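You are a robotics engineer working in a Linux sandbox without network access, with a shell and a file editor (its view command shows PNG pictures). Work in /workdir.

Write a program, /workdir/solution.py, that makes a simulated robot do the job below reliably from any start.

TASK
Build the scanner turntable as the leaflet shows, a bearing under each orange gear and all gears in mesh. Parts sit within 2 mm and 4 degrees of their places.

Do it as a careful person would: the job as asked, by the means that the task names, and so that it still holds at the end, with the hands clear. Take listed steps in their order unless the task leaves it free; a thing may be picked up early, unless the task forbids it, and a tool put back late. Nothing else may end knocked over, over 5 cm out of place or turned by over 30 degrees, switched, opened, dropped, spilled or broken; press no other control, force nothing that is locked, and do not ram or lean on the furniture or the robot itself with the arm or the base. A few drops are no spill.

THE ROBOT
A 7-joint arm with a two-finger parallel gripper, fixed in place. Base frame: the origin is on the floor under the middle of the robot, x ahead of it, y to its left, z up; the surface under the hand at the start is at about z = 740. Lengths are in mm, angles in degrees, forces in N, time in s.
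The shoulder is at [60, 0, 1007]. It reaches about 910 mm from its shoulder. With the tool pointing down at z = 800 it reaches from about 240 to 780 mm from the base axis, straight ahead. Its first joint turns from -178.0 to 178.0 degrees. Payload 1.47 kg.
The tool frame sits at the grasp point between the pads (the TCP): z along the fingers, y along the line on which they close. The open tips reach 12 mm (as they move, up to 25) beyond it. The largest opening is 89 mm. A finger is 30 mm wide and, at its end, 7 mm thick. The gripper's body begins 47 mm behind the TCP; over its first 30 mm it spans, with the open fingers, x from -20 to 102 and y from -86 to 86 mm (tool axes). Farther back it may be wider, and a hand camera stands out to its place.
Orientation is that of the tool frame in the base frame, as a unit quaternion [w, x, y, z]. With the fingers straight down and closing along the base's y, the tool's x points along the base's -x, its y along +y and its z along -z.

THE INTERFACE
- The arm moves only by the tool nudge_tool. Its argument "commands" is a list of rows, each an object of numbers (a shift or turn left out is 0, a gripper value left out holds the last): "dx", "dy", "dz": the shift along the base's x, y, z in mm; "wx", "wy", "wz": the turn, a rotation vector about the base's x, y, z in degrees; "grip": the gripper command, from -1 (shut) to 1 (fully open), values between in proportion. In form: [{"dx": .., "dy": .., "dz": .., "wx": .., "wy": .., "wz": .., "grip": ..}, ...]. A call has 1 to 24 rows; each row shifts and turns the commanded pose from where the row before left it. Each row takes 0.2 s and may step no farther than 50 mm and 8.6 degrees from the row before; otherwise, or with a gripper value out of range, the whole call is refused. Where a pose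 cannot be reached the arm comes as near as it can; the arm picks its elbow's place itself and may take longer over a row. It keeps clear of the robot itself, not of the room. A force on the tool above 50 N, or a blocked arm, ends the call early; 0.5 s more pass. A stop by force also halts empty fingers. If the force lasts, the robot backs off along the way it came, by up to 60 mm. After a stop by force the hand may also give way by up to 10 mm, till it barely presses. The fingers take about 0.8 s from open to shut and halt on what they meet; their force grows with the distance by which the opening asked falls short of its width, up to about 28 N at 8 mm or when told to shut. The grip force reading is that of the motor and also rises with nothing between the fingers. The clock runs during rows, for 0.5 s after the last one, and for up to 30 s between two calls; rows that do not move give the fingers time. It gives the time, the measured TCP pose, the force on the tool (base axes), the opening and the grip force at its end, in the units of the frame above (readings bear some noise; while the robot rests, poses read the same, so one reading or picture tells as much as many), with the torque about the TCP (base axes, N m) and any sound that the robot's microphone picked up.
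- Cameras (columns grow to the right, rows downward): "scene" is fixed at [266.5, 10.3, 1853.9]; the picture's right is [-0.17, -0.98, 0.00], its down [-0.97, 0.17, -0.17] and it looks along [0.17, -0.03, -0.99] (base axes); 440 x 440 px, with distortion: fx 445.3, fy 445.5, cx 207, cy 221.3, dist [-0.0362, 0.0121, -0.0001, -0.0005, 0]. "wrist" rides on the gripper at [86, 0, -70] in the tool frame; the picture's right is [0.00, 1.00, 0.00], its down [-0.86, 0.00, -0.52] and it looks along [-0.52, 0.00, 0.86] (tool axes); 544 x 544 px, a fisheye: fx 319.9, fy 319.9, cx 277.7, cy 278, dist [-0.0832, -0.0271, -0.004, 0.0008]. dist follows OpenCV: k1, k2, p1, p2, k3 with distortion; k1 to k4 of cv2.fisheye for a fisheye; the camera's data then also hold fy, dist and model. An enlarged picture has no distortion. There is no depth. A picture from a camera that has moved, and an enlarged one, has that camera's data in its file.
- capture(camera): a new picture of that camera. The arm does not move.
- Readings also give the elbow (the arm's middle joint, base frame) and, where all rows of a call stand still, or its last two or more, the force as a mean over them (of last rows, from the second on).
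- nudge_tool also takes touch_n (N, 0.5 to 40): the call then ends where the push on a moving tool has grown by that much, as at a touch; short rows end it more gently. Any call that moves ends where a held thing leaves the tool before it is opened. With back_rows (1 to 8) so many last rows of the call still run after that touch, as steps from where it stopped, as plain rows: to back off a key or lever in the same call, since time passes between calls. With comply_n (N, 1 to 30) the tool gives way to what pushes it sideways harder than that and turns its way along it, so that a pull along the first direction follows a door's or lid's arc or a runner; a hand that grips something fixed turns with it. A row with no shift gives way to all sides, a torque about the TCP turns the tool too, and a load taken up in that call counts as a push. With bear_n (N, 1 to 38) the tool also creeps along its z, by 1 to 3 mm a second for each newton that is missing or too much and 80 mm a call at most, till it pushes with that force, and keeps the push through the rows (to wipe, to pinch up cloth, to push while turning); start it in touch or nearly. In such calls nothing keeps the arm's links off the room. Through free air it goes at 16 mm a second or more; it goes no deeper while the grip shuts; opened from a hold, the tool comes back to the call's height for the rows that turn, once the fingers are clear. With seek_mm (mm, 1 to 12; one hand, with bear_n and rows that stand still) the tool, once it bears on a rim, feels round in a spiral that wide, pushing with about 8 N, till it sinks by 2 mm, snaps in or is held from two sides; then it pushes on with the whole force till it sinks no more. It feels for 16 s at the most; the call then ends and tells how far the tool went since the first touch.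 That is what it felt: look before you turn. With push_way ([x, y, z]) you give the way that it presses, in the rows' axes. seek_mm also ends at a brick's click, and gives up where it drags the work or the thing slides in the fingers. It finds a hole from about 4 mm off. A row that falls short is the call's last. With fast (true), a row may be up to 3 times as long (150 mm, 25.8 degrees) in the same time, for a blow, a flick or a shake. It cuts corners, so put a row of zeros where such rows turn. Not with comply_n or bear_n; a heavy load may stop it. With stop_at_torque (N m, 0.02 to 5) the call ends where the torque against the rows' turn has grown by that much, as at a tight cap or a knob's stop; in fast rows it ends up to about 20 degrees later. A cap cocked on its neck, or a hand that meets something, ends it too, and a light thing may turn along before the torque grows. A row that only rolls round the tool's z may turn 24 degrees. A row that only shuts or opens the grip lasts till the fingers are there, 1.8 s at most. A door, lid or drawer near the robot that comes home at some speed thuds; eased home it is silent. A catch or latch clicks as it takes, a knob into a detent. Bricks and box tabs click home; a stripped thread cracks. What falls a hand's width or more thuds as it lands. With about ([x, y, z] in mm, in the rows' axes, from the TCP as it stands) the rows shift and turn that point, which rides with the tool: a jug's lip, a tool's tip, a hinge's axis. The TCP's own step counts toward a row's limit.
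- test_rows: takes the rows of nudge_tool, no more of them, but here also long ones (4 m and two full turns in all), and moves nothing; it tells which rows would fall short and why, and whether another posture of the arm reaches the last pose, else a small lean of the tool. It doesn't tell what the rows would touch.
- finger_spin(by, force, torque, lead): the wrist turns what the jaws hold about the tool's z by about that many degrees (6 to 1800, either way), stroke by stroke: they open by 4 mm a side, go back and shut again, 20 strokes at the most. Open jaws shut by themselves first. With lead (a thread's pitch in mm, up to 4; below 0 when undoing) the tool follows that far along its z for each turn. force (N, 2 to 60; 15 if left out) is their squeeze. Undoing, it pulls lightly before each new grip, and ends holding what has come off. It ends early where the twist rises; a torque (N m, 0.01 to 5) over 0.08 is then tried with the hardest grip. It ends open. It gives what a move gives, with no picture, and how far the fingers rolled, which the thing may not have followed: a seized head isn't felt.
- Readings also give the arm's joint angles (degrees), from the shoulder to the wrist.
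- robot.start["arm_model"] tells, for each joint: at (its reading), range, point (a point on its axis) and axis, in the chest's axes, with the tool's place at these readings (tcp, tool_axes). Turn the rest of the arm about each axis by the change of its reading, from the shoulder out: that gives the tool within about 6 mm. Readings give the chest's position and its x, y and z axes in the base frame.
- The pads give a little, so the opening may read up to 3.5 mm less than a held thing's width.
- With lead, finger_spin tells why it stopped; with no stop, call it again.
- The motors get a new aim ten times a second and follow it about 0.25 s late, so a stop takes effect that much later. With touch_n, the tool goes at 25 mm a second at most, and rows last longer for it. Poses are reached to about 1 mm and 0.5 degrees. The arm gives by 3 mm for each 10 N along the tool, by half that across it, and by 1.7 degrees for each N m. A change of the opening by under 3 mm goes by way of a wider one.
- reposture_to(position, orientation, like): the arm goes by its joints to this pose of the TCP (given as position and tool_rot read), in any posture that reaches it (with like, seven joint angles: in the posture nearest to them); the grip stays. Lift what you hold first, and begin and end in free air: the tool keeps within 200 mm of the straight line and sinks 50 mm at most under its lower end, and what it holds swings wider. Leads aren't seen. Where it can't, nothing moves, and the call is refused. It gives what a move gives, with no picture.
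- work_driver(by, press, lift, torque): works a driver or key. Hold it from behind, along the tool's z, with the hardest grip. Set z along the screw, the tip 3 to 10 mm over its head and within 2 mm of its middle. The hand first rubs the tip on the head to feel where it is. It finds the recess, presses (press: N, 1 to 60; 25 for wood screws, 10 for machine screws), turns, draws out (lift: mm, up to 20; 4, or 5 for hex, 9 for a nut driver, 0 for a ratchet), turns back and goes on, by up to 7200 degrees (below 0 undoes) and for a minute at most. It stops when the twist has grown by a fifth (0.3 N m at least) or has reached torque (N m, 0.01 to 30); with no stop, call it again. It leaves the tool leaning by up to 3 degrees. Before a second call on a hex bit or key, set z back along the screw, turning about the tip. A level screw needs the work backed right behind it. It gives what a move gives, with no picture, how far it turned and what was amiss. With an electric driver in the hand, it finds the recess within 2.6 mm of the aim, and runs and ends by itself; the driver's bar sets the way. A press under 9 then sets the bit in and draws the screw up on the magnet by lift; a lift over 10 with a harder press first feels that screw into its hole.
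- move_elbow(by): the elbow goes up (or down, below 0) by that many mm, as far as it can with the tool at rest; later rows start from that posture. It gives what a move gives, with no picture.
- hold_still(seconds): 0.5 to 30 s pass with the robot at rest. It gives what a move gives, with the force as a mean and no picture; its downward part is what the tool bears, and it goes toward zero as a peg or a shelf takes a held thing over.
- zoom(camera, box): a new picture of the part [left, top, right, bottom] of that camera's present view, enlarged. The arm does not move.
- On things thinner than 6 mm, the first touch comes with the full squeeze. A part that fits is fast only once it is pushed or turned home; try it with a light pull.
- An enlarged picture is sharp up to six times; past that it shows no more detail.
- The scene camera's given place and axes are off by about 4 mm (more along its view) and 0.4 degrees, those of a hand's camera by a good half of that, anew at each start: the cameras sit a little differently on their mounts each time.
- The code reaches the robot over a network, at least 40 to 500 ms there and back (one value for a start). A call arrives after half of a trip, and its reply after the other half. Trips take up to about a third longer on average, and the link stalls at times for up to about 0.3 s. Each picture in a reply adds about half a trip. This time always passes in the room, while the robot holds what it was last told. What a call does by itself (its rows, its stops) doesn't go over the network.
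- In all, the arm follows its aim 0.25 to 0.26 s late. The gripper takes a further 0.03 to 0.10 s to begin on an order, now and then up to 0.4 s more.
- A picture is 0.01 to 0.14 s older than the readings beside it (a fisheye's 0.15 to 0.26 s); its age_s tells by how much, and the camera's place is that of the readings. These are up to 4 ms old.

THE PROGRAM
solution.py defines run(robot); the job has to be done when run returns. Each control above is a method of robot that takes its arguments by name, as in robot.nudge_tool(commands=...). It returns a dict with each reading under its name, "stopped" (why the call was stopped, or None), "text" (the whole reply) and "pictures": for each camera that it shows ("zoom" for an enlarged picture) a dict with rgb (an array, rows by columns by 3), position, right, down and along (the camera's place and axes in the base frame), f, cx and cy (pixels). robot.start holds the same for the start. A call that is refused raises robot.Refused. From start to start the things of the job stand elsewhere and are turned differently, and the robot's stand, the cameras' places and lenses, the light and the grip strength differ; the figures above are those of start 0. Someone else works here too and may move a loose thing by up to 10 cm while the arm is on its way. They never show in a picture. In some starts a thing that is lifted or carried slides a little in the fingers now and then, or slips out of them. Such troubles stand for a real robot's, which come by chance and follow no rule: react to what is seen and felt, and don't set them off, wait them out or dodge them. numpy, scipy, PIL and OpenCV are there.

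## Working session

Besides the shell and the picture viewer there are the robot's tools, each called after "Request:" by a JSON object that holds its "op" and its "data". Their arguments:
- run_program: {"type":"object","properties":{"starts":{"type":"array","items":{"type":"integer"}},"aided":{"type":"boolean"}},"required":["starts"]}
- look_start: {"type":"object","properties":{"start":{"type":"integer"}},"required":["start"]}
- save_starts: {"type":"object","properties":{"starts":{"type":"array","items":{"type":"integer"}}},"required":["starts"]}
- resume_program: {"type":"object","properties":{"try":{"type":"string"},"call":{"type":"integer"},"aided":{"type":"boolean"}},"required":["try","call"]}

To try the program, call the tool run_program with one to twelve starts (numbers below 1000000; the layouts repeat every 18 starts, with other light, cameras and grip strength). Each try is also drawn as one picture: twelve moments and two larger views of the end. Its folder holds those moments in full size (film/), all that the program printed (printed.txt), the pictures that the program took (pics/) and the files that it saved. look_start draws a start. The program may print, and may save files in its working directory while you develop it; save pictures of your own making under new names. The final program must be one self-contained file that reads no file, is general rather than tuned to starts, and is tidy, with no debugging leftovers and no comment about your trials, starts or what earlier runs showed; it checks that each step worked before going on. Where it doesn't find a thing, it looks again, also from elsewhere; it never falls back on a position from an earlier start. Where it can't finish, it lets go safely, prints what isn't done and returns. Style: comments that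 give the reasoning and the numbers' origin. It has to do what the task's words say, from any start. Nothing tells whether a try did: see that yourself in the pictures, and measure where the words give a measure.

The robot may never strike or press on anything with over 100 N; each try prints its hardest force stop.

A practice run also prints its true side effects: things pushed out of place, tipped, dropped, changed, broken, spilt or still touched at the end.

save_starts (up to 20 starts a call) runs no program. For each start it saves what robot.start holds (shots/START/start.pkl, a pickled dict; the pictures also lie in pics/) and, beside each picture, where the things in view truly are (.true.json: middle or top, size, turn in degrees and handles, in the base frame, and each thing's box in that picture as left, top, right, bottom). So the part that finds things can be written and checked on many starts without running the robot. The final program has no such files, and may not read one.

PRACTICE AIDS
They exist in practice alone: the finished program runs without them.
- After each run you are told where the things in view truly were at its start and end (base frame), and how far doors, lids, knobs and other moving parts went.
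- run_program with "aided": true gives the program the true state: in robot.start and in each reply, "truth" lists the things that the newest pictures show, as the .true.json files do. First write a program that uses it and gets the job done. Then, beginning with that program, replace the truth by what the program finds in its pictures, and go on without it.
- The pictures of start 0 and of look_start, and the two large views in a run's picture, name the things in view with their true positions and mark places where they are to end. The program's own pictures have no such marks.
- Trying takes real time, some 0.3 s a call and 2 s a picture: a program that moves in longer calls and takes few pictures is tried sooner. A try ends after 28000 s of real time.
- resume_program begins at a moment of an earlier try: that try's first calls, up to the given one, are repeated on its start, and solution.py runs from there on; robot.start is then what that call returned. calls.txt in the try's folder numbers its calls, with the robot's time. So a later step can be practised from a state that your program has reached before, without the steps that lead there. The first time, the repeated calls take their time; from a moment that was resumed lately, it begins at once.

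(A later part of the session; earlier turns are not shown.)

```bash
cd /workdir && ls && wc -l src/*.py && cat src/a_head.py src/b_geom.py src/c_kit.py
```

```text
__pycache__
pics
runs
shots
solution.py
src
start0
tools
view
   25 src/a_head.py
   59 src/b_geom.py
  176 src/c_kit.py
  227 src/d_vision.py
  171 src/e_arm.py
   73 src/f_eyes.py
  253 src/g_bench.py
  266 src/h_build.py
 1250 total
"""Builds the scanner turntable in the leaflet's order: three bearings, sun, three
planets, ring, keeper, platter.

Every part has a small solid model whose outline is fitted to the wrist camera's
pictures. The held part and its seat are measured from the same pose of the arm just
before they are joined, so the camera's mounting error and a slide in the fingers both
drop out. Parts are lowered by touch and looked at again after the hand has let go.
Lengths are in mm, angles in degrees, forces in N; a pose is a 4 x 4 matrix.
"""
from dataclasses import dataclass
from typing import Callable

import cv2
import numpy as np
from scipy.optimize import least_squares
from scipy.spatial.transform import Rotation


class Setback(Exception):
    """A step did not work out; it may be worth another attempt."""


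class Slipped(Setback):
    """The fingers no longer hold the part."""


# ------------------------------------------------------------------------- geometry

def pose(xyz=(0, 0, 0), yaw=0.0, rotvec=None):
    """A pose from a place and either a turn about z or a rotation vector."""
    T = np.eye(4)
    turn = (0, 0, yaw) if rotvec is None else rotvec
    T[:3, :3] = Rotation.from_rotvec(turn, degrees=True).as_matrix()
    T[:3, 3] = xyz
    return T


def inv(T):
    return np.linalg.inv(T)


def apply(T, points):
    return np.asarray(points, float) @ T[:3, :3].T + T[:3, 3]


def shifted(T, by):
    """The pose moved along the base frame's axes."""
    return pose(by) @ T


def at_height(T, z):
    return shifted(T, (0, 0, z - T[2, 3]))


def rotvec_of(T):
    return Rotation.from_matrix(T[:3, :3]).as_rotvec(degrees=True)


def bearing_of(v):
    return float(np.degrees(np.arctan2(v[1], v[0])))


def yaw_of(T):
    return bearing_of(T[:2, 0])


def tilt_of(T):
    """How far the pose's z axis is from the vertical, up or down."""
    return float(np.degrees(np.arccos(min(1.0, abs(T[2, 2])))))


def wrap(angle, period=360.0):
    return (angle + period / 2) % period - period / 2


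def polar(radius, angle, z=0.0):
    a = np.radians(angle)
    return np.array([radius * np.cos(a), radius * np.sin(a), z])


def apart(A, B):
    """The level distance between two poses."""
    return float(np.linalg.norm(A[:2, 3] - B[:2, 3]))


# -------------------------------------------------------------------------- the kit
# Sizes are measured from close-ups. A part's frame is in the middle of its underside.

TABLE = 740.0               # the work surface, from the robot's description
BASE_RADIUS = 70.0
DECK = 34.0                 # over the table: the base's top face, on which the ring rests,
WASHER = 35.5               # the washers that carry the bearings,
GEAR_LEVEL = 36.0           # the underside of sun and planets,
SHOULDER = 50.0             # the step in each pin that carries the keeper,
PIN_TOP = 60.0              # and the pins' tips
MODULE = 2.5                # a gear's pitch diameter for each of its teeth
SUN_TEETH, PLANET_TEETH, RING_TEETH = 12, 15, 42
PIN_CIRCLE = MODULE * (SUN_TEETH + PLANET_TEETH) / 2
PINS = [polar(PIN_CIRCLE, 120 * k) for k in range(3)]
MIDDLE = np.zeros(3)


# A tone turns colour logarithms into one number that is higher on a part than around it.
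# Most are clipped so that shading within the part makes no edge.

def red(c):
    return np.clip(c[..., 0] - c[..., 1], 0.0, 1.0)


def warm(c):
    burnt = 2.7 * (c[..., 0] - np.log(190))     # in a glare the gears burn out to white
    return np.clip(np.maximum(c[..., 0] - c[..., 2], burnt), 0.0, 0.9)


def blue(c):
    return np.clip(c[..., 2] - c[..., 1], 0.0, 0.5)


def white(c):
    return c.min(axis=-1)


def black(c):
    return -c[..., 1]


def not_green(c):
    return np.minimum((c[..., 0] + c[..., 2]) / 2 - c[..., 1], 0.1)


def lathe(profile, sides=32, at=MIDDLE):
    """The corners of a convex solid of revolution; profile lists (radius, height)."""
    return np.array([polar(r, 360 * k / sides, z) for r, z in profile for k in range(sides)]) + at


def around(solid, count):
    return [apply(pose(yaw=360 * k / count), solid) for k in range(count)]


def hoop(profile, sides):
    """A hollow solid of revolution, as convex segments."""
    return around([polar(r, a, z) for r, z in profile for a in (0, 360 / sides)], sides)


def block(xs, ys, zs):
    return np.array([(x, y, z) for x in xs for y in ys for z in zs], float)


def teeth(count, flank, ridge_end, height):
    """Teeth with flanks of (radius, half width); their last 2 mm taper to a ridge."""
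    ridge = [block([r], (-0.35, 0.35), (0, height)) for r in (flank[0][0], ridge_end)]
    return around(np.vstack([block([r], (-w, w), (2, height - 2)) for r, w in flank] + ridge), count)


@dataclass(eq=False)
class Shape:
    """What is looked for in a picture: a union of convex solids of one tone."""
    solids: list
    tone: Callable
    face: float             # the height at which most of its outline lies
    period: float = 0.0     # it looks the same after this turn; 0 if it is round
    screens: tuple = ()     # solids that may stand in front of it

    @property
    def extent(self):
        return max(np.hypot(s[:, 0], s[:, 1]).max() for s in self.solids)

    def turns(self, spacing):
        """The turns worth trying, so that its rim moves by spacing from one to the next."""
        count = max(1, int(np.ceil(np.radians(self.period) * self.extent / spacing)))
        return [pose(yaw=wrap(self.period * k / count, self.period or 360)) for k in range(count)]


@dataclass(eq=False)
class Kind:
    """A sort of part: how it looks, how it is gripped and where it goes."""
    name: str
    radius: float
    height: float
    shape: Shape                # for measuring it
    rough: Shape = None         # for spotting it from afar, if shape is too fine for that
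    hollow: bool = False        # whether one can see through it
    drums: tuple = ()           # the room it takes: (inner radius, outer radius, height)
    places: tuple = (MIDDLE,)   # its seats on the base
    seat: float = 0.0           # the height of its underside there, over the table
    entry: float = 0.0          # the height at which it first meets what guides it
    grip_width: float = 0.0
    grip_height: float = 0.0    # of the fingertips over its underside
    grip_offset: float = 0.0    # of the grip's middle from its own,
    grip_lines: tuple = tuple(range(0, 360, 10))    # in one of these directions,
    grip_turns: tuple = (90, -90)                   # with the camera turned this far from it
    release: float = 8.0        # how much wider the fingers open in its seat

    def __post_init__(self):
        self.rough = self.rough or self.shape
        self.drums = self.drums or ((-np.inf, self.radius, self.height),)
        self.body = (self.shape.solids if self.hollow
                     else [lathe([(self.radius, 0), (self.radius, self.height)])])


def spur_gear(count):
    """Sun and planets have the same tooth, given here from the pitch circle."""
    pitch = MODULE * count / 2
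    flank = [(pitch + r, w) for r, w in ((-3.25, 2.25), (-0.85, 2.1), (0.7, 1.6), (2.25, 0.62))]
    return Shape([lathe([(pitch - 2.95, 0), (pitch - 2.95, 14)], 48)]
                 + teeth(count, flank, pitch + 0.55, 14), warm, 10, 360 / count)


POSTS = ([lathe([(4, WASHER), (4, SHOULDER), (3, PIN_TOP - 1)], 12, p) for p in PINS]
         + [lathe([(4, WASHER), (4, 48)], 12)])
BASE = Kind("base", BASE_RADIUS, DECK,
            Shape([lathe([(BASE_RADIUS, DECK - 2)], 64)], not_green, DECK - 2))
WASHERS = [Kind("washer", r, 0, Shape([lathe([(r, 0)], 24)], white, 0), places=places, seat=seat)
           for r, places, seat in ((6, PINS, WASHER), (9, [MIDDLE], GEAR_LEVEL))]
# Steel mirrors the mat, so a bearing is measured by its red seal.
BEARING = Kind("bearing", 11, 7, Shape(hoop([(6.15, 7), (9.35, 7)], 36), red, 7),
               places=PINS, seat=WASHER, entry=PIN_TOP, grip_width=22, grip_height=1)
# The sun is gripped across two gaps, and high, so that the fingers stay over the bearings.
SUN = Kind("sun gear", 17.3, 14, spur_gear(SUN_TEETH), seat=GEAR_LEVEL, entry=49,
           grip_width=33.5, grip_height=8, grip_lines=range(15, 360, 30), release=6)
# With an odd count of teeth, one pad bears on a tooth and the other across a gap.
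PLANET = Kind("planet gear", 21, 14, spur_gear(PLANET_TEETH), places=PINS, seat=GEAR_LEVEL,
              entry=52, grip_width=41.6, grip_height=3.5, grip_lines=range(0, 360, 12), release=6)
# The ring is wider than the gripper opens: its wall is pinched, above the teeth.
RING = Kind("ring gear", 61, 30,
            Shape(hoop([(55.1, 0), (61, 0), (61, 28.6), (59.6, 30), (55.1, 30)], 2 * RING_TEETH)
                  + teeth(RING_TEETH, [(55.4, 3.5), (52.6, 2.3), (50.2, 0.9)], 51.8, 16.5),
                  blue, 15, 360 / RING_TEETH),
            hollow=True, drums=((55.1, 61, 30), (50.2, 61, 16.5)), seat=DECK, entry=50,
            grip_width=7.3, grip_height=18.5, grip_offset=57.3)
# The keeper is pinched across one boss: a finger beyond a boss would rub on the ring.
KEEPER = Kind("keeper", 42, 9,
              Shape([lathe([(12, 0), (12, 8.5)])] + [lathe([(8, 0), (8, 9)], 24, p) for p in PINS]
                    + around(block((0, 30), (-6, 6), (0, 8.5)), 3), white, 7, 120),
              hollow=True, seat=SHOULDER, entry=PIN_TOP, grip_width=16, grip_height=1.5,
              grip_offset=PIN_CIRCLE - 3, grip_lines=(0, 120, 240), grip_turns=(180,), release=6)
# The platter is measured by its 44 printed rings. Its skirt goes 8 mm down over the ring.
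PLATTER = Kind("platter", 67, 12,
               Shape([lathe([(3.15, 12)], 16, polar(r, 360 * k / n))
                      for r, n in ((23.4, 8), (39, 12), (54.6, 24)) for k in range(n)],
                     black, 12, 90, [lathe([(12, 12), (12, 36)], 16)]),
               rough=Shape(hoop([(12, 12), (67, 12)], 48), white, 12),
               drums=((-np.inf, 67, 12), (-np.inf, 12, 36)),
               seat=DECK + 30 - 8, entry=DECK + 30, grip_width=24, grip_height=16)
KINDS = (PLATTER, BASE, RING, KEEPER, BEARING, SUN, PLANET)     # the easiest to spot first
LEAFLET_ORDER = (BEARING, SUN, PLANET, RING, KEEPER, PLATTER)


@dataclass(eq=False)
class Part:
    kind: Kind
    pose: np.ndarray        # in the frame of what carries it: robot, tool or turntable

    def solids(self, frame=np.eye(4)):
        return [apply(frame @ self.pose, s) for s in self.kind.body]

    def drums(self, frame=np.eye(4)):
        x, y, z = (frame @ self.pose)[:3, 3]
        return [(x, y, inner, outer, z + top) for inner, outer, top in self.kind.drums]
```

```bash
cd /workdir && cat src/d_vision.py src/e_arm.py
```

```text
# --------------------------------------------------------------------------- vision

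LENS_RIM = 60       # degrees off its axis beyond which the fisheye is black
FAINT_EDGE = 0.06   # a step in tone that grain and shading do not reach
SURROUND = 4.0      # the width of background that a shape is compared with


class View:
    """One picture with its camera; mount corrects the camera's given pose."""

    def __init__(self, picture, mount=None):
        self.lens = picture
        self.given = pose(picture["position"])
        axes = np.array([picture["right"], picture["down"], picture["along"]]).T
        self.given[:3, :3] = Rotation.from_matrix(axes).as_matrix()
        self.pose = self.given if mount is None else self.given @ mount
        self.size = picture["rgb"].shape[0]
        rgb = cv2.GaussianBlur(np.asarray(picture["rgb"], np.float32), (0, 0), 0.8)
        # In logarithms a change of light or colour cast is a mere offset. The added
        # 20 grey levels keep the grain of dark places from counting as colour.
        self.logs = np.log(rgb + 20)

    def project(self, points):
        """Base frame points to pixels; what lies behind the lens goes far outside."""
        x, y, z = apply(inv(self.pose), np.atleast_2d(points)).T
        model, k = self.lens.get("model"), self.lens.get("dist")
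        r = np.hypot(x, y) + 1e-9
        off_axis = np.arctan2(r, z)
        if model == "fisheye":
            scale = off_axis * np.polyval([*k[::-1], 1], off_axis ** 2) / r
        else:
            scale = 1 / np.maximum(z, 1e-3)
            if model == "radial":       # its tangential terms are under a tenth of a pixel
                scale = scale * np.polyval([k[4], k[1], k[0], 1], (r * scale) ** 2)
        f = self.lens["f"]
        uv = np.c_[f * x * scale + self.lens["cx"],
                   self.lens.get("fy", f) * y * scale + self.lens["cy"]]
        uv[off_axis > np.radians(LENS_RIM)] = -1e4
        return uv

    def inside(self, uv, margin=0):
        return np.all((uv >= margin) & (uv <= self.size - 1 - margin), axis=-1)

    def sample(self, uv):
        """The colour logarithms at a two-dimensional array of pixels."""
        return cv2.remap(self.logs, uv.astype(np.float32), None, cv2.INTER_LINEAR,
                         borderMode=cv2.BORDER_REPLICATE)

    def mask(self, solids):
        """The pixels that some solids cover, and two more all round."""
        corners = each_solid(solids, self.project) if len(solids) else []
        return cv2.dilate(paint(self.size, corners), np.ones((5, 5)))

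    def pixel_mm(self, point):
        """How many mm a pixel spans at that point."""
        ends = self.project([point, point + self.pose[:3, 0]])
        return 1 / max(np.linalg.norm(ends[1] - ends[0]), 1e-3)

    def flat(self, plane, half, step, hidden=None):
        """The picture laid onto the xy plane of a pose: colours, and where they are valid."""
        ticks = np.arange(-round(half / step), round(half / step) + 1) * step
        x, y = np.meshgrid(ticks, ticks)
        uv = self.project(apply(plane, np.c_[x.ravel(), y.ravel(), np.zeros(x.size)]))
        uv = np.float32(uv).reshape(*x.shape, 2)
        valid = self.inside(uv)
        if hidden is not None:
            valid &= cv2.remap(hidden, uv, None, cv2.INTER_NEAREST) == 0
        return self.sample(uv), valid


def paint(size, polygons):
    """A mask of the convex hulls of some sets of pixels."""
    mask = np.zeros((size, size), np.uint8)
    for uv in polygons:
        if uv.min() > -5e3:
            cv2.fillConvexPoly(mask, cv2.convexHull(np.int32(np.round(uv * 16))), 1, shift=4)
    return mask


def each_solid(solids, mapping):
    """Maps the corners of all solids in one go and splits them up again."""
    return np.split(mapping(np.vstack(solids)), np.cumsum([len(s) for s in solids])[:-1])


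def outline(view, shape, T, hidden):
    """Points on the shape's visible outline (in its own frame), their outward normals
    in the picture, and the length of outline that each stands for."""
    corners = each_solid(shape.solids, lambda p: view.project(apply(T, p)))
    sides = []
    for solid, uv in zip(shape.solids, corners):
        if uv.min() > -5e3:
            a = cv2.convexHull(np.float32(uv), returnPoints=False).ravel()
            b = np.roll(a, -1)
            sides.append(np.c_[solid[a], solid[b], uv[b] - uv[a]])
    if not sides:
        return np.zeros((0, 3)), np.zeros((0, 2)), np.zeros(0)
    sides = np.vstack(sides)
    length = np.hypot(sides[:, 6], sides[:, 7]) + 1e-9
    count = np.ceil(length / 4).astype(int)         # a point to every four pixels
    along = np.concatenate([(np.arange(n) + 0.5) / n for n in count])[:, None]
    sides, length, count = (np.repeat(v, count, axis=0) for v in (sides, length, count))
    points = sides[:, :3] * (1 - along) + sides[:, 3:6] * along
    normals = np.c_[sides[:, 7], -sides[:, 6]] / length[:, None]
    beside = view.project(apply(T, points)) + 2 * normals
    keep = view.inside(beside, 4)
    col, row = np.round(beside[keep]).astype(int).T
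    keep[keep] = (paint(view.size, corners) | hidden)[row, col] == 0
    return points[keep], normals[keep], (length / count)[keep]


def edge_offsets(view, tone, uv, normals, reach):
    """Along each normal, how many pixels out the tone falls most steeply, and by how much."""
    steps = np.arange(-np.ceil(reach) - 2, np.ceil(reach) + 3)
    values = tone(view.sample(uv[:, None] + steps[None, :, None] * normals[:, None]))
    fall, steps = values[:, :-2] - values[:, 2:], steps[1:-1]
    best = 1 + np.argmax((fall * np.exp(-0.5 * (steps / reach) ** 2))[:, 1:-1], axis=1)
    before, peak, after = (fall[np.arange(len(uv)), best + k] for k in (-1, 0, 1))
    between = 0.5 * (after - before) / np.maximum(2 * peak - before - after, 1e-6)
    return steps[best] + np.clip(between, -1, 1), np.maximum(peak, 0)


def fit(view, shape, start, slack, hiders=(), reaches=(2.5, 1.5, 1.0, 0.6, 0.6)):
    """Fits a shape's outline to the edges in a picture, searched within shrinking reaches.

    slack is how far the pose may stray from start: three shifts and three turns in its
    own axes. hiders are solids in front of it, in the base frame. Gives the pose and the
    share of the outline that then lies on an edge of the right colour."""
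    slack = np.array([*slack, 0.7])     # the seventh unknown: blur widens an outline by ~0.7 px
    hidden = view.mask([*hiders, *(apply(start, s) for s in shape.screens)])
    pixel = view.pixel_mm(start[:3, 3])
    x, share = np.zeros(7), 0.0

    def moved(x):
        return start @ pose(x[:3], rotvec=x[3:6])

    for reach in np.maximum(np.divide(reaches, pixel), 2.5):
        points, normals, length = outline(view, shape, moved(x), hidden)
        if len(points) < 12:
            return start, 0.0
        uv = view.project(apply(moved(x), points))
        miss, fall = edge_offsets(view, shape.tone, uv + x[6] * normals, normals, reach)
        slope = np.ones((len(uv), 7))
        for k in range(6):
            nudged = view.project(apply(moved(x + 0.01 * np.eye(7)[k]), points))
            slope[:, k] = np.sum((nudged - uv) * normals, axis=1) / 0.01
        clear = np.clip(fall / max(0.5 * np.percentile(fall, 70), FAINT_EDGE), 0, 1) ** 2
        step = np.zeros(7)
        for _ in range(4):              # reweighted, so that stray edges lose their say
            w = clear * length / 4 / (1 + ((miss - slope @ step) / (0.3 * reach)) ** 2) ** 2
            step = np.linalg.solve((slope.T * w) @ slope + np.diag(slack ** -2.0),
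                                   (slope.T * w) @ miss - x / slack ** 2)
        # Less outline than the shape is wide proves little, however well it fits.
        agreed = np.sum(length * clear * (abs(miss) < max(1.2, 0.35 / pixel)))
        x, share = x + step, agreed / max(np.sum(length), 2 * shape.extent / pixel)
    return moved(x), share


def stencil(shape, T, plane, eye, step):
    """The shape at T, and its screens, as an eye sees them against a plane, centred on
    the plane's origin."""
    eye = apply(inv(plane), eye)

    def cast(points):
        p = apply(inv(plane) @ T, points)
        return (eye + (p - eye) * (eye[2] / (eye[2] - p[:, 2:])))[:, :2] / step

    shadows = each_solid(shape.solids, cast)
    half = int(max(abs(s).max() for s in shadows) + SURROUND / step) + 1
    size = 2 * half + 1

    def smooth(shadows):
        fine = paint(3 * size, [(s + half) * 3 + 1 for s in shadows])
        return cv2.resize(np.float32(fine), (size, size), interpolation=cv2.INTER_AREA)

    return smooth(shadows), smooth(each_solid(shape.screens, cast) if shape.screens else [])


def likeness(tones, valid, template, screened, step):
    """Normalised correlation at each shift, over what is valid of the shape and a band
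    around it. A faint or mostly hidden pattern scores low however well it fits."""
    band = cv2.distanceTransform(np.uint8(template < 0.5), cv2.DIST_L2, 3) <= SURROUND / step
    weight = band * (1 - screened) / np.sum(band * (1 - screened))
    tones = tones - tones.mean()

    def total(of_picture, of_template):
        return cv2.matchTemplate(np.float32(valid * of_picture), np.float32(weight * of_template),
                                 cv2.TM_CCORR)

    seen = np.maximum(total(1, 1), 0.01)
    tone, fill = total(tones, 1) / seen, total(1, template) / seen
    contrast = np.maximum(total(1, template ** 2) / seen - fill ** 2, 0.02)
    spread = np.maximum(total(tones ** 2, 1) / seen - tone ** 2, 0) + 4 * FAINT_EDGE ** 2 * contrast
    return (total(tones, template) / seen - tone * fill) / np.sqrt(spread * contrast) * np.minimum(2 * seen, 1)


def match(view, shape, guesses, reach, hiders=()):
    """Slides each guessed pose up to reach in the first one's plane; gives the likeliest."""
    step = max(0.3 + shape.extent / 150, view.pixel_mm(guesses[0][:3, 3]))
    plane, spare = guesses[0] @ pose((0, 0, shape.face)), int(reach / step) + 1
    hidden, found = view.mask(hiders), []
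    for T in guesses:
        template, screened = stencil(shape, T, plane, view.pose[:3, 3], step)
        colours, valid = view.flat(plane, (len(template) // 2 + spare) * step, step, hidden)
        scores = likeness(shape.tone(colours), valid, template, screened, step)
        _, score, _, (col, row) = cv2.minMaxLoc(scores)
        found.append((shifted(T, plane[:3, :2] @ [col - spare, row - spare] * step), score))
    return max(found, key=lambda f: f[1])[0]


def spot(view, shape, centre, half, count):
    """The likeliest places of a shape that stands level at the height of centre, up to
    half away from it."""
    step = max(0.8, shape.extent / 30)
    plane = pose(centre) @ pose((0, 0, shape.face))
    colours, valid = view.flat(plane, half + shape.extent + SURROUND, step)
    tones, overhead, scores = shape.tone(colours), apply(plane, (0, 0, 1e5)), []
    for turn in shape.turns(6):
        template, screened = stencil(shape, pose(centre) @ turn, plane, overhead, step)
        scores.append(np.pad(likeness(tones, valid, template, screened, step), len(template) // 2))
    best, found = np.max(scores, axis=0) * valid, []
    for _ in range(count):
        _, score, _, cell = cv2.minMaxLoc(best)
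        cv2.circle(best, cell, int(1.5 * shape.extent / step), 0, -1)
        found.append((pose(centre) @ pose([*(np.subtract(cell, len(best) // 2) * step), 0]), score))
    return found


# -------------------------------------------------------------------------- the arm

DOWN = pose(rotvec=(180, 0, 0))     # fingers down, the wrist camera on the side of +x
ARM_ROOT = np.array([60.0, 0.0, 1007.0])
FULL_OPENING = 88.8


def tip_depth(opening):
    """How far the fingertips reach beyond the TCP; the linkage swings them out as they
    close. Found by touching the table at these openings."""
    return float(np.interp(opening, (0, 8, 22, 33, 44, 58, 71, 89),
                           (24.4, 25, 25.3, 24.7, 23.5, 21.4, 18.5, 12.3)))


def finger_solids(opening):
    """Both fingers in the tool's frame: a thin blade, twice as thick from 18 mm up."""
    tip, pad = tip_depth(opening), opening / 2
    return [block((-15, 15), (side * pad, side * (pad + thick)), (tip - low, tip - high))
            for side in (-1, 1) for thick, low, high in ((7, 0, 18), (14, 18, 45))]


def hand_points(opening):
    """Points on the hand's underside, in the tool's frame: the fingers' edges, and the
    knuckles and camera block that the robot's description gives."""
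    tip, pad = tip_depth(opening), opening / 2
    fingers = [block(np.linspace(-15, 15, 7), (-pad - out, pad + out), [tip - up])
               for out, up in ((0, 0), (7, 0), (11, 10), (14, 18), (30, 40))]
    return np.vstack(fingers + [block((-20, 10, 40), (-86, -43, 0, 43, 86), [-47]),
                                block((70, 102), (-25, 0, 25), [-47])])


def heading(point):
    """The direction in which the arm points to get there."""
    return bearing_of(np.asarray(point)[:2] - ARM_ROOT[:2])


def attitude(T):
    """A tool pose's lean (a level rotation vector) and yaw. The yaw is unwrapped about
    the arm's heading, where joint 7 reads zero, so that a blend of two attitudes never
    takes that joint through its end."""
    lean = Rotation.align_vectors([T[:3, 2]], [(0, 0, -1)])[0].as_rotvec(degrees=True)
    ahead = heading(T[:3, 3])
    return np.array([*lean[:2], ahead + wrap(yaw_of(pose(rotvec=-lean) @ T) - ahead)])


def blend(A, B, part):
    """The tool pose that lies that part of the straight way from A to B."""
    v = np.r_[A[:3, 3], attitude(A)] * (1 - part) + np.r_[B[:3, 3], attitude(B)] * part
    return pose(v[:3], rotvec=(v[3], v[4], 0)) @ pose(yaw=v[5]) @ DOWN


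def wrist_turn(T):
    return attitude(T)[2] - heading(T[:3, 3])


def reachable(T):
    """By the arm's model, the wrist is 247 mm behind the TCP and 76 mm aside, and the
    straight arm is 649 mm long; joint 7 ends at 175. Both get a margin."""
    flange = T[:3, 3] - 247 * T[:3, 2] - ARM_ROOT
    along = flange @ T[:3, 2]
    across = np.linalg.norm(flange - along * T[:3, 2])
    return 150 < np.hypot(along, across - 76) < 638 and abs(wrist_turn(T)) < 163


class Arm:
    """Moves the tool to absolute poses by means of relative rows."""

    def __init__(self, robot):
        self.robot = robot
        self.held = None        # the width of what the fingers hold
        self.squeezing = False
        self.read(robot.start)
        self.aim = self.pose    # where the rows so far have sent the tool

    def read(self, reply):
        w, x, y, z = reply["tool_rot"]
        self.pose = pose(reply["position"],
                         rotvec=Rotation.from_quat([x, y, z, w]).as_rotvec(degrees=True))
        self.force = np.array(reply["ft_force"], float)
        self.opening = reply["width"]
        self.joints = reply["joint angles"]

    def send(self, rows, **options):
        reply = self.robot.nudge_tool(commands=rows, **options)
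        self.read(reply)
        return reply["stopped"]

    def check_hold(self):
        if self.held and self.opening < self.held - 3.5:    # the pads give by up to 3.5 mm
            self.held = None
            raise Slipped("the part slipped out of the fingers")

    def unwind(self, target):
        """Goes by the joints into the plain posture: elbow up, joint 7 mid-range."""
        x, y, z, w = Rotation.from_matrix(target[:3, :3]).as_quat()
        try:
            self.read(self.robot.reposture_to(
                position=target[:3, 3].tolist(), orientation=[w, x, y, z],
                like=[heading(target[:3, 3]), -10, 0, 110, 0, 75, 0]))
            self.aim = target
        except self.robot.Refused:
            self.move(target)

    def follow(self, path, touch):
        """Sends the tool along some poses, a row to each; tells why it stopped, if it did."""
        rows = [dict(zip(("dx", "dy", "dz", "wx", "wy", "wz"),
                         map(float, [*(b - a)[:3, 3], *rotvec_of(b @ inv(a))])))
                for a, b in zip([self.aim, *path], path)]
        options = {"touch_n": touch} if touch else {}
        stopped = None
        while rows and not stopped:
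            stopped, rows = self.send(rows[:24], **options), rows[24:]
        return stopped

    def move(self, target, step=40.0, touch=None, rest=0):
        """Goes straight to target, step mm to a row, and then rests for some rows.
        With touch it stops at a push of that many N, and tells whether it did."""
        origin = self.aim
        begin, end = (np.r_[T[:3, 3], attitude(T)] for T in (origin, target))
        way = end - begin
        count = int(np.ceil(max(np.linalg.norm(way[:3]) / step, np.linalg.norm(way[3:]) / 8, 1)))
        stopped = self.follow([blend(origin, target, min(k / count, 1))
                               for k in range(1, count + rest + 1)], touch)
        self.aim = target
        if stopped:     # the robot's aim is then as far along the way as the tool got
            got = np.r_[self.pose[:3, 3], attitude(self.pose)] - begin
            self.aim = blend(origin, target, np.clip(got @ way / max(way @ way, 1e-9), 0, 1))
        error = inv(self.aim) @ self.pose
        short = np.linalg.norm(error[:3, 3]) > 5 or np.linalg.norm(rotvec_of(error)) > 3
        if short:
            self.aim = self.pose
        elif not stopped and np.linalg.norm(self.force) < 2:
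            # Each landing scatters by half a millimetre; a quarter of it trims the drift.
            self.aim = self.aim @ pose(error[:3, 3] / 4, rotvec=rotvec_of(error) / 4)
        if stopped and self.held:
            self.rest(3)    # emptied fingers need a moment to shut
        self.check_hold()
        if short or (stopped and not touch):
            raise Setback(f"the arm did not get there ({stopped or 'out of reach'})")
        return bool(stopped)

    def wiggle(self, radius):
        """Bears down (2.5 mm of the arm's give is 8 N) and goes once round a small circle,
        which frees a part that has caught on a chamfer."""
        pressed = shifted(self.aim, (0, 0, -2.5))
        circle = [shifted(pressed, polar(radius, angle)) for angle in range(0, 361, 45)]
        stopped = self.follow([pressed, *circle, pressed], touch=25)
        self.aim = self.pose if stopped else pressed
        self.check_hold()

    def rest(self, rows):
        """Stands still; the force is then a mean over those rows."""
        self.send([{}] * rows)

    def rise_to(self, z, step=20.0):
        if self.aim[2, 3] < z - 1:
            self.move(at_height(self.aim, z), step)

    def open(self, opening):
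        if self.squeezing or abs(opening - self.opening) > 2:
            self.held, self.squeezing = None, False
            self.send([{"grip": float(np.clip(2 * opening / FULL_OPENING - 1, -1, 1))}])

    def shut(self):
        self.squeezing = True
        self.send([{"grip": -1}])

    def fingers(self):
        return [apply(self.pose, s) for s in finger_solids(self.opening)]
```

```bash
cd /workdir && cat src/f_eyes.py src/g_bench.py
```

```text
# ---------------------------------------------------------------------- the cameras

LEVEL = (3, 3, 1e-3, 1e-3, 1e-3, 5)     # the slack of a thing that keeps to its plane
FREE = (5, 5, 5, 5, 5, 5)
CONVINCING = 0.55       # a share of outline between the right thing's (0.8) and another's (0.3)


def sight(view, shape, guess, reach, hiders=()):
    """The pose of a shape within reach of a guess, or None if it isn't there.

    One picture tells depth and tilt less well than the rest, so the guess's plane is
    kept unless the shape is clearly out of it."""
    start = match(view, shape, [guess @ turn for turn in shape.turns(2)], reach, hiders)
    free, share = fit(view, shape, start, FREE, hiders)
    if share < CONVINCING:
        return None
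    # The change of depth that would move the rim by a pixel, and the tilt that would.
    pixel = view.pixel_mm(free[:3, 3]) / shape.extent
    depth = pixel * np.linalg.norm(free[:3, 3] - view.pose[:3, 3])
    off = inv(start) @ free
    if abs(off[2, 3]) > max(0.8, depth) or tilt_of(off) > max(2, 3 * np.degrees(pixel)):
        return free
    return fit(view, shape, start, LEVEL, hiders)[0]


class Eyes:
    def __init__(self, robot, arm):
        self.robot, self.arm = robot, arm
        self.lenses = {name: View(picture) for name, picture in robot.start["pictures"].items()}
        self.on_hand = inv(arm.pose) @ self.lenses["wrist"].given
        self.mounts = {name: np.eye(4) for name in self.lenses}

    def look(self, camera):
        return View(self.robot.capture(camera=camera)["pictures"][camera], self.mounts[camera])

    def closeup(self, T, radius, height, camera="wrist"):
        """An enlarged picture of an upright cylinder at the pose T."""
        lens = self.lenses[camera]
        if camera == "wrist":
            lens.pose = self.arm.pose @ self.on_hand
        rays = apply(inv(lens.pose) @ T, lathe([(radius, 0), (radius, height)]))
        slopes = np.clip(rays[:, :2] / np.maximum(rays[:, 2:], 1), -1.0, 1.0)
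        middle = (slopes.max(axis=0) + slopes.min(axis=0)) / 2
        # No narrower than a sixth of the picture: past that there is no more detail.
        half = max(np.ptp(slopes, axis=0).max(), lens.size / 6 / lens.lens["f"]) / 2
        xs, ys = np.clip([middle - half, middle + half], -1.2, 1.2).T
        u, v = lens.project(apply(lens.pose, block(xs, ys, [1]))).T
        # The robot undistorts the box's corners, so ask for the box inside the window's.
        left, top = np.clip([max(u[0], u[1]), max(v[0], v[2])], 0, lens.size - 20)
        right, bottom = np.clip([min(u[2], u[3]), min(v[1], v[3])], [left + 20, top + 20], lens.size)
        reply = self.robot.zoom(camera=camera, box=[int(c) for c in (left, top, right, bottom)])
        return View(reply["pictures"]["zoom"], self.mounts[camera])

    def adjust_mount(self, sightings):
        """Corrects the wrist camera's mount so that several sightings, (view, pose), of
        the platter agree with each other and lie on the table. Tells whether they do."""
        rim = lathe([(50, 0)], 4)

        def misses(x):
            mount, platter = pose(x[:3], rotvec=x[3:6]), pose((x[6], x[7], TABLE), rotvec=x[8:])
            return np.ravel([apply(view.given @ mount @ inv(view.pose) @ T, rim) - apply(platter, rim)
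                             for view, T in sightings])

        # The given mount is good to about 2.5 mm and 0.25 degrees, a sighting to 0.3 mm.
        first = sightings[0][1]
        x = least_squares(lambda x: np.r_[misses(x) / 0.3, x[:3] / 2.5, x[3:6] / 0.25],
                          np.r_[np.zeros(6), first[:2, 3], rotvec_of(first)]).x
        agreed = abs(misses(x)).max() < 1.5
        if agreed:
            self.mounts["wrist"] = pose(x[:3], rotvec=x[3:6])
        return agreed


# -------------------------------------------------------------------- the turntable

class Turntable(Part):
    """The base with what is seated on it so far."""

    def __init__(self):
        super().__init__(BASE, np.eye(4))
        self.parts = []

    def seated(self, *kinds):
        return [part for part in self.parts if part.kind in kinds]

    def drums(self, frame=np.eye(4)):
        posts = [(*apply(self.pose, p)[:2], -np.inf, 4, TABLE + PIN_TOP) for p in PINS]
        shaft = (*self.pose[:2, 3], -np.inf, 4, TABLE + SUN.entry)
        return [*super().drums(), *posts, shaft,
                *(drum for part in self.parts for drum in part.drums(self.pose))]

    def landmarks(self):
        """What shows at the four posts (a gear, a bearing or the bare washer), and the keeper."""
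        stack = [Part(kind, pose(place + (0, 0, kind.seat))) for kind in WASHERS
                 for place in kind.places] + self.seated(BEARING, SUN, PLANET)
        return [*{tuple(part.pose[:2, 3]): part for part in stack}.values(), *self.seated(KEEPER)]

    def screens(self, *parts):
        """The solids that may hide some of these parts, in the turntable's frame."""
        face = parts[0].kind.seat + parts[0].kind.shape.face
        solids = POSTS + [s for other in self.parts if other not in parts for s in other.solids()]
        return [s for s in solids if s[:, 2].max() > face]

    def pattern(self):
        """The commonest sort of landmark as one shape, which tells the turntable's turn."""
        marks = self.landmarks()
        parts = max(([part for part in marks if part.kind.shape.tone is tone]
                     for tone in (warm, red, white)), key=len)
        kind = parts[0].kind
        return Shape([apply(part.pose, s) for part in parts for s in part.kind.shape.solids],
                     kind.shape.tone, kind.seat + kind.shape.face, 360, self.screens(*parts))

    def seats(self, kind, place):
        """The poses on the base in which a part fits at that place, its teeth in mesh."""
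        period, turn = kind.shape.period, 0.0
        if kind is PLANET:
            # Where a sun tooth points at the pin, the planet turns a gap to it; from there
            # the two roll against each other in the ratio of their teeth.
            ray, sun = bearing_of(place), yaw_of(self.seated(SUN)[0].pose)
            turn = ray + 180 + period / 2 - (sun - ray) * SUN_TEETH / PLANET_TEETH
        elif kind is RING:
            # The same with each planet's outer teeth; the three answers are averaged.
            turns = [ray + period / 2 + (yaw_of(planet.pose) - ray) * PLANET_TEETH / RING_TEETH
                     for planet in self.seated(PLANET) for ray in [bearing_of(planet.pose[:2, 3])]]
            turn = bearing_of(sum(polar(1, t * RING_TEETH) for t in turns)) / RING_TEETH
        elif kind is not KEEPER:
            period = 5      # any turn will do
        if kind is PLATTER:
            place = self.seated(RING)[0].pose[:3, 3]        # the ring has a little play
        return [pose((*place[:2], kind.seat), turn + t) for t in np.arange(0, 359, period)]

    def measure(self, view, guess, hiders, needed=2):
        """The pose near guess that agrees best with the landmarks, or None if too few of
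        them show. Also notes how far each gear has turned."""
        rows, misses = [(0, 0, 15)], [0]    # the turn's prior: a degree counts as 0.25 mm
        for part in self.landmarks():
            shape, expected = part.kind.shape, guess @ part.pose
            screens = [*hiders, *(apply(guess, s) for s in self.screens(part))]
            turns = shape.turns(3) if part.kind in (SUN, PLANET) else [np.eye(4)]
            T, share = max((fit(view, shape, expected @ turn, LEVEL, screens) for turn in turns),
                           key=lambda found: found[1])
            if share > CONVINCING:
                trust = 0.4 if part.kind is PLANET else 1   # it has 0.5 mm of play on its bearing
                for point in PINS if part.kind is KEEPER else [MIDDLE]:
                    x, y, _ = apply(part.pose, point)
                    rows += [(trust, 0, -trust * y), (0, trust, trust * x)]
                    misses += list(trust * (apply(inv(guess) @ T, point)[:2] - (x, y)))
                if part.kind in (SUN, PLANET):
                    part.pose = pose(part.pose[:3, 3], yaw_of(inv(guess) @ T))
        (x, y, turn), *_ = np.linalg.lstsq(np.array(rows, float), misses, rcond=None)
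        agreed = len(rows) > 2 * needed and abs(np.dot(rows, (x, y, turn)) - misses).max() < 1
        return guess @ pose((x, y, 0), np.degrees(turn)) if agreed else None


# ------------------------------------------------------------------------ the bench

FIELD = np.array([520.0, 50.0, TABLE])      # the middle of the area that the arm can work,
FIELD_HALF, FIELD_STEP = 560, 4             # half its side, and the grid of its map
HEADROOM = 14.0                             # between what is carried and what it passes over


def lookout(radius, angle):
    """A tool pose for looking round, higher than the leaflet's 265 mm."""
    return at_height(pose(ARM_ROOT + polar(radius, angle), angle), TABLE + 310) @ DOWN


class Bench:
    """Knows where things are, looks for what is missing and keeps the hand off the rest."""

    def __init__(self, arm, eyes):
        self.arm, self.eyes = arm, eyes
        self.turntable = Turntable()
        self.lying = []         # the things whose place is known, the turntable among them
        self.carried = None
        self.mat = self.room = None
        self.map_mat(eyes.lenses["scene"])

    # ---- finding things

    def of_kind(self, kind):
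        return [part for part in self.lying if part.kind is kind]

    def missing(self, kind):
        in_hand = self.carried is not None and self.carried.kind is kind
        return len(kind.places) - len(self.of_kind(kind) + self.turntable.seated(kind)) - in_hand

    def map_mat(self, view):
        """Where the green mat shows, nothing stands. Gaps of a part's size are filled in;
        room is then the distance to the mat's visible border, negative beyond it."""
        colours, valid = view.flat(pose(FIELD), FIELD_HALF, FIELD_STEP)
        green = cv2.medianBlur(np.uint8(valid & (not_green(colours) < -0.12)), 5)
        self.mat = green if self.mat is None else self.mat | green

        def depth(mask):
            return cv2.distanceTransform(np.uint8(mask), cv2.DIST_L2, 5) * FIELD_STEP

        filled = depth(depth(self.mat == 0) <= 100) > 100
        self.room = depth(filled) - depth(~filled)

    def examine(self, kind, guess, reach, camera="wrist"):
        """Takes a close-up; gives the pose of such a thing near the guess, or None."""
        view = self.eyes.closeup(guess, kind.radius + reach, kind.height, camera)
        hiders = self.hand() if camera == "wrist" else []
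        if kind in (BASE, PLATTER):     # first the disc, then what is on it
            guess, reach = match(view, kind.rough, [guess], reach, hiders), 10
        if kind is BASE:
            pattern = self.turntable.pattern()
            guess = match(view, pattern, [guess @ turn for turn in pattern.turns(2)], reach, hiders)
            return self.turntable.measure(view, guess, hiders)
        T = sight(view, kind.shape, guess, reach, hiders)
        # Nothing is thin enough to prop a part up by so little; the scene camera's depth is vaguer.
        if T is not None and T[2, 3] < TABLE + (2.5 if camera == "wrist" else 12):
            return pose((*T[:2, 3], TABLE), yaw_of(T))
        return T

    def search(self, camera, kinds):
        """Looks for missing things of these kinds in one picture: on the table, and on top
        of the larger things, where a part may have fallen."""
        view = self.eyes.look(camera)
        if camera == "scene":
            self.map_mat(view)

        def new(kind, T):
            known = [(part.kind, part.pose) for part in self.lying] + [
                (part.kind, base.pose @ part.pose) for base in self.of_kind(BASE) for part in base.parts]
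            uv = view.project([apply(at, (0, 0, k.shape.face)) for k, at in [(kind, T), *known]])
            return np.all(np.linalg.norm(uv[1:] - uv[0], axis=1) * view.pixel_mm(T[:3, 3]) > 12)

        for kind in filter(self.missing, kinds):
            tops = [((x, y, top), outer) for part in self.lying if kind is not BASE
                    for x, y, _, outer, top in part.drums() if outer > 50]
            spots = spot(view, kind.rough, FIELD, FIELD_HALF, 8)
            spots += [s for middle, half in tops for s in spot(view, kind.rough, middle, half, 5)]
            failures = 0
            for guess, score in sorted(spots, key=lambda s: -s[1]):
                if not self.missing(kind) or score < 0.3 or failures == 5:
                    break
                if new(kind, guess) and self.room_at(guess[:3, 3]) > -100:
                    T = self.examine(kind, guess, 12, camera)
                    if T is None or not new(kind, T):
                        failures += 1
                    elif kind is BASE:
                        self.turntable.pose = T
                        self.lying.append(self.turntable)
                    else:
                        self.lying.append(Part(kind, T))

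    def survey(self, kinds):
        """Looks from more and more places until no thing of these kinds is missing."""
        # The scene camera sees most with the arm swung away from it.
        aside = -55 if self.eyes.lenses["scene"].pose[1, 3] > 0 else 55
        for camera, radius, angle in (("scene", 420, aside), ("wrist", 560, 10), ("wrist", 560, 40),
                                      ("wrist", 560, -20), ("scene", 420, -aside), ("wrist", 400, 0)):
            if any(map(self.missing, kinds)):
                self.travel(lookout(radius, angle))
                self.search(camera, kinds)

    # ---- keeping clear

    def hand(self):
        """The fingers and what they hold, as solids that hide things."""
        return self.arm.fingers() + (self.carried.solids(self.arm.pose) if self.carried else [])

    def hang(self, T):
        """How far the fingers and what they hold reach below the TCP in that pose."""
        solids = finger_solids(self.arm.opening) + (self.carried.solids() if self.carried else [])
        return float(-(np.vstack(solids) @ T[2, :3]).min())

    def room_at(self, points):
        cells = (np.atleast_2d(points)[:, :2] - FIELD[:2] + FIELD_HALF) / FIELD_STEP
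        col, row = np.clip(np.round(cells), 0, len(self.room) - 1).astype(int).T
        return self.room[row, col]

    def elbow_room(self, T):
        """How far the hand stays from whatever stands beyond the visible mat. The nearest
        such thing is the leaflet, which leans back by 1 in 3."""
        points = apply(T, hand_points(40))
        points = points[points[:, 2] > T[2, 3]]
        return float(np.min(self.room_at(points) + (points[:, 2] - TABLE) / 3))

    def gaps(self, T, opening, but=None):
        """The hand's distance from each thing on the mat."""
        x, y, inner, outer, top = np.array([d for part in self.lying if part is not but
                                            for d in part.drums()] + [(0, 0, -np.inf, np.inf, TABLE)]).T
        p = apply(T, hand_points(opening))
        r = np.hypot(p[:, :1] - x, p[:, 1:2] - y)
        return np.max([inner - r, r - outer, p[:, 2:] - top], axis=0).min(axis=0)

    def choose(self, poses, opening, but=None):
        """The tool pose with the most room and the least twist, or None if none will do."""
        best, lowest = None, np.inf
        for T in filter(reachable, poses):
            gaps = self.gaps(T, opening, but)
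            cost = (np.sum(np.maximum(5 - gaps, 0) ** 2) + max(25 - self.elbow_room(T), 0) / 3
                    + abs(wrist_turn(T)) / 40 + abs(wrist_turn(T) - wrist_turn(self.arm.aim)) / 60)
            if gaps.min() > -0.5 and cost < lowest:
                best, lowest = T, cost
        return best

    def drawn_in(self, T):
        """The pose, drawn towards the robot until it is in reach and has room."""
        for _ in range(15):
            if (reachable(T) and self.elbow_room(T) > 25) or apart(T, pose(ARM_ROOT)) < 400:
                break
            T = shifted(T, polar(-20, heading(T[:3, 3])))
        return T

    def travel(self, target):
        """Goes up, across and down to target, and lets the arm settle for a picture."""
        arm, route = self.arm, [target]
        if apart(arm.aim, target) > 12 or abs(attitude(arm.aim) - attitude(target)).max() > 25:
            hang = max(self.hang(arm.aim), self.hang(target))
            top = max([TABLE + PIN_TOP] + [d[-1] for part in self.lying for d in part.drums()])
            up, over = (at_height(T, max(T[2, 3], top + HEADROOM + hang)) for T in (arm.aim, target))
            room = [self.elbow_room(blend(up, over, part)) for part in np.linspace(0, 1, 13)]
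            route = [up, over, target]
            if min(room) < min(25, room[0] - 3, room[-1] - 3):
                # The camera would sweep near the leaflet: turn it closer to the robot.
                route[1:1] = [shifted(T, polar(-np.clip(apart(T, pose(ARM_ROOT)) - 400, 0, 130),
                                               heading(T[:3, 3]))) for T in (up, over)]
        for T in route[:-1]:
            if min(np.abs(T - arm.aim).max(), np.abs(T - target).max()) > 0.5:
                arm.move(T, 30)
        arm.move(target, 30, rest=2)
```

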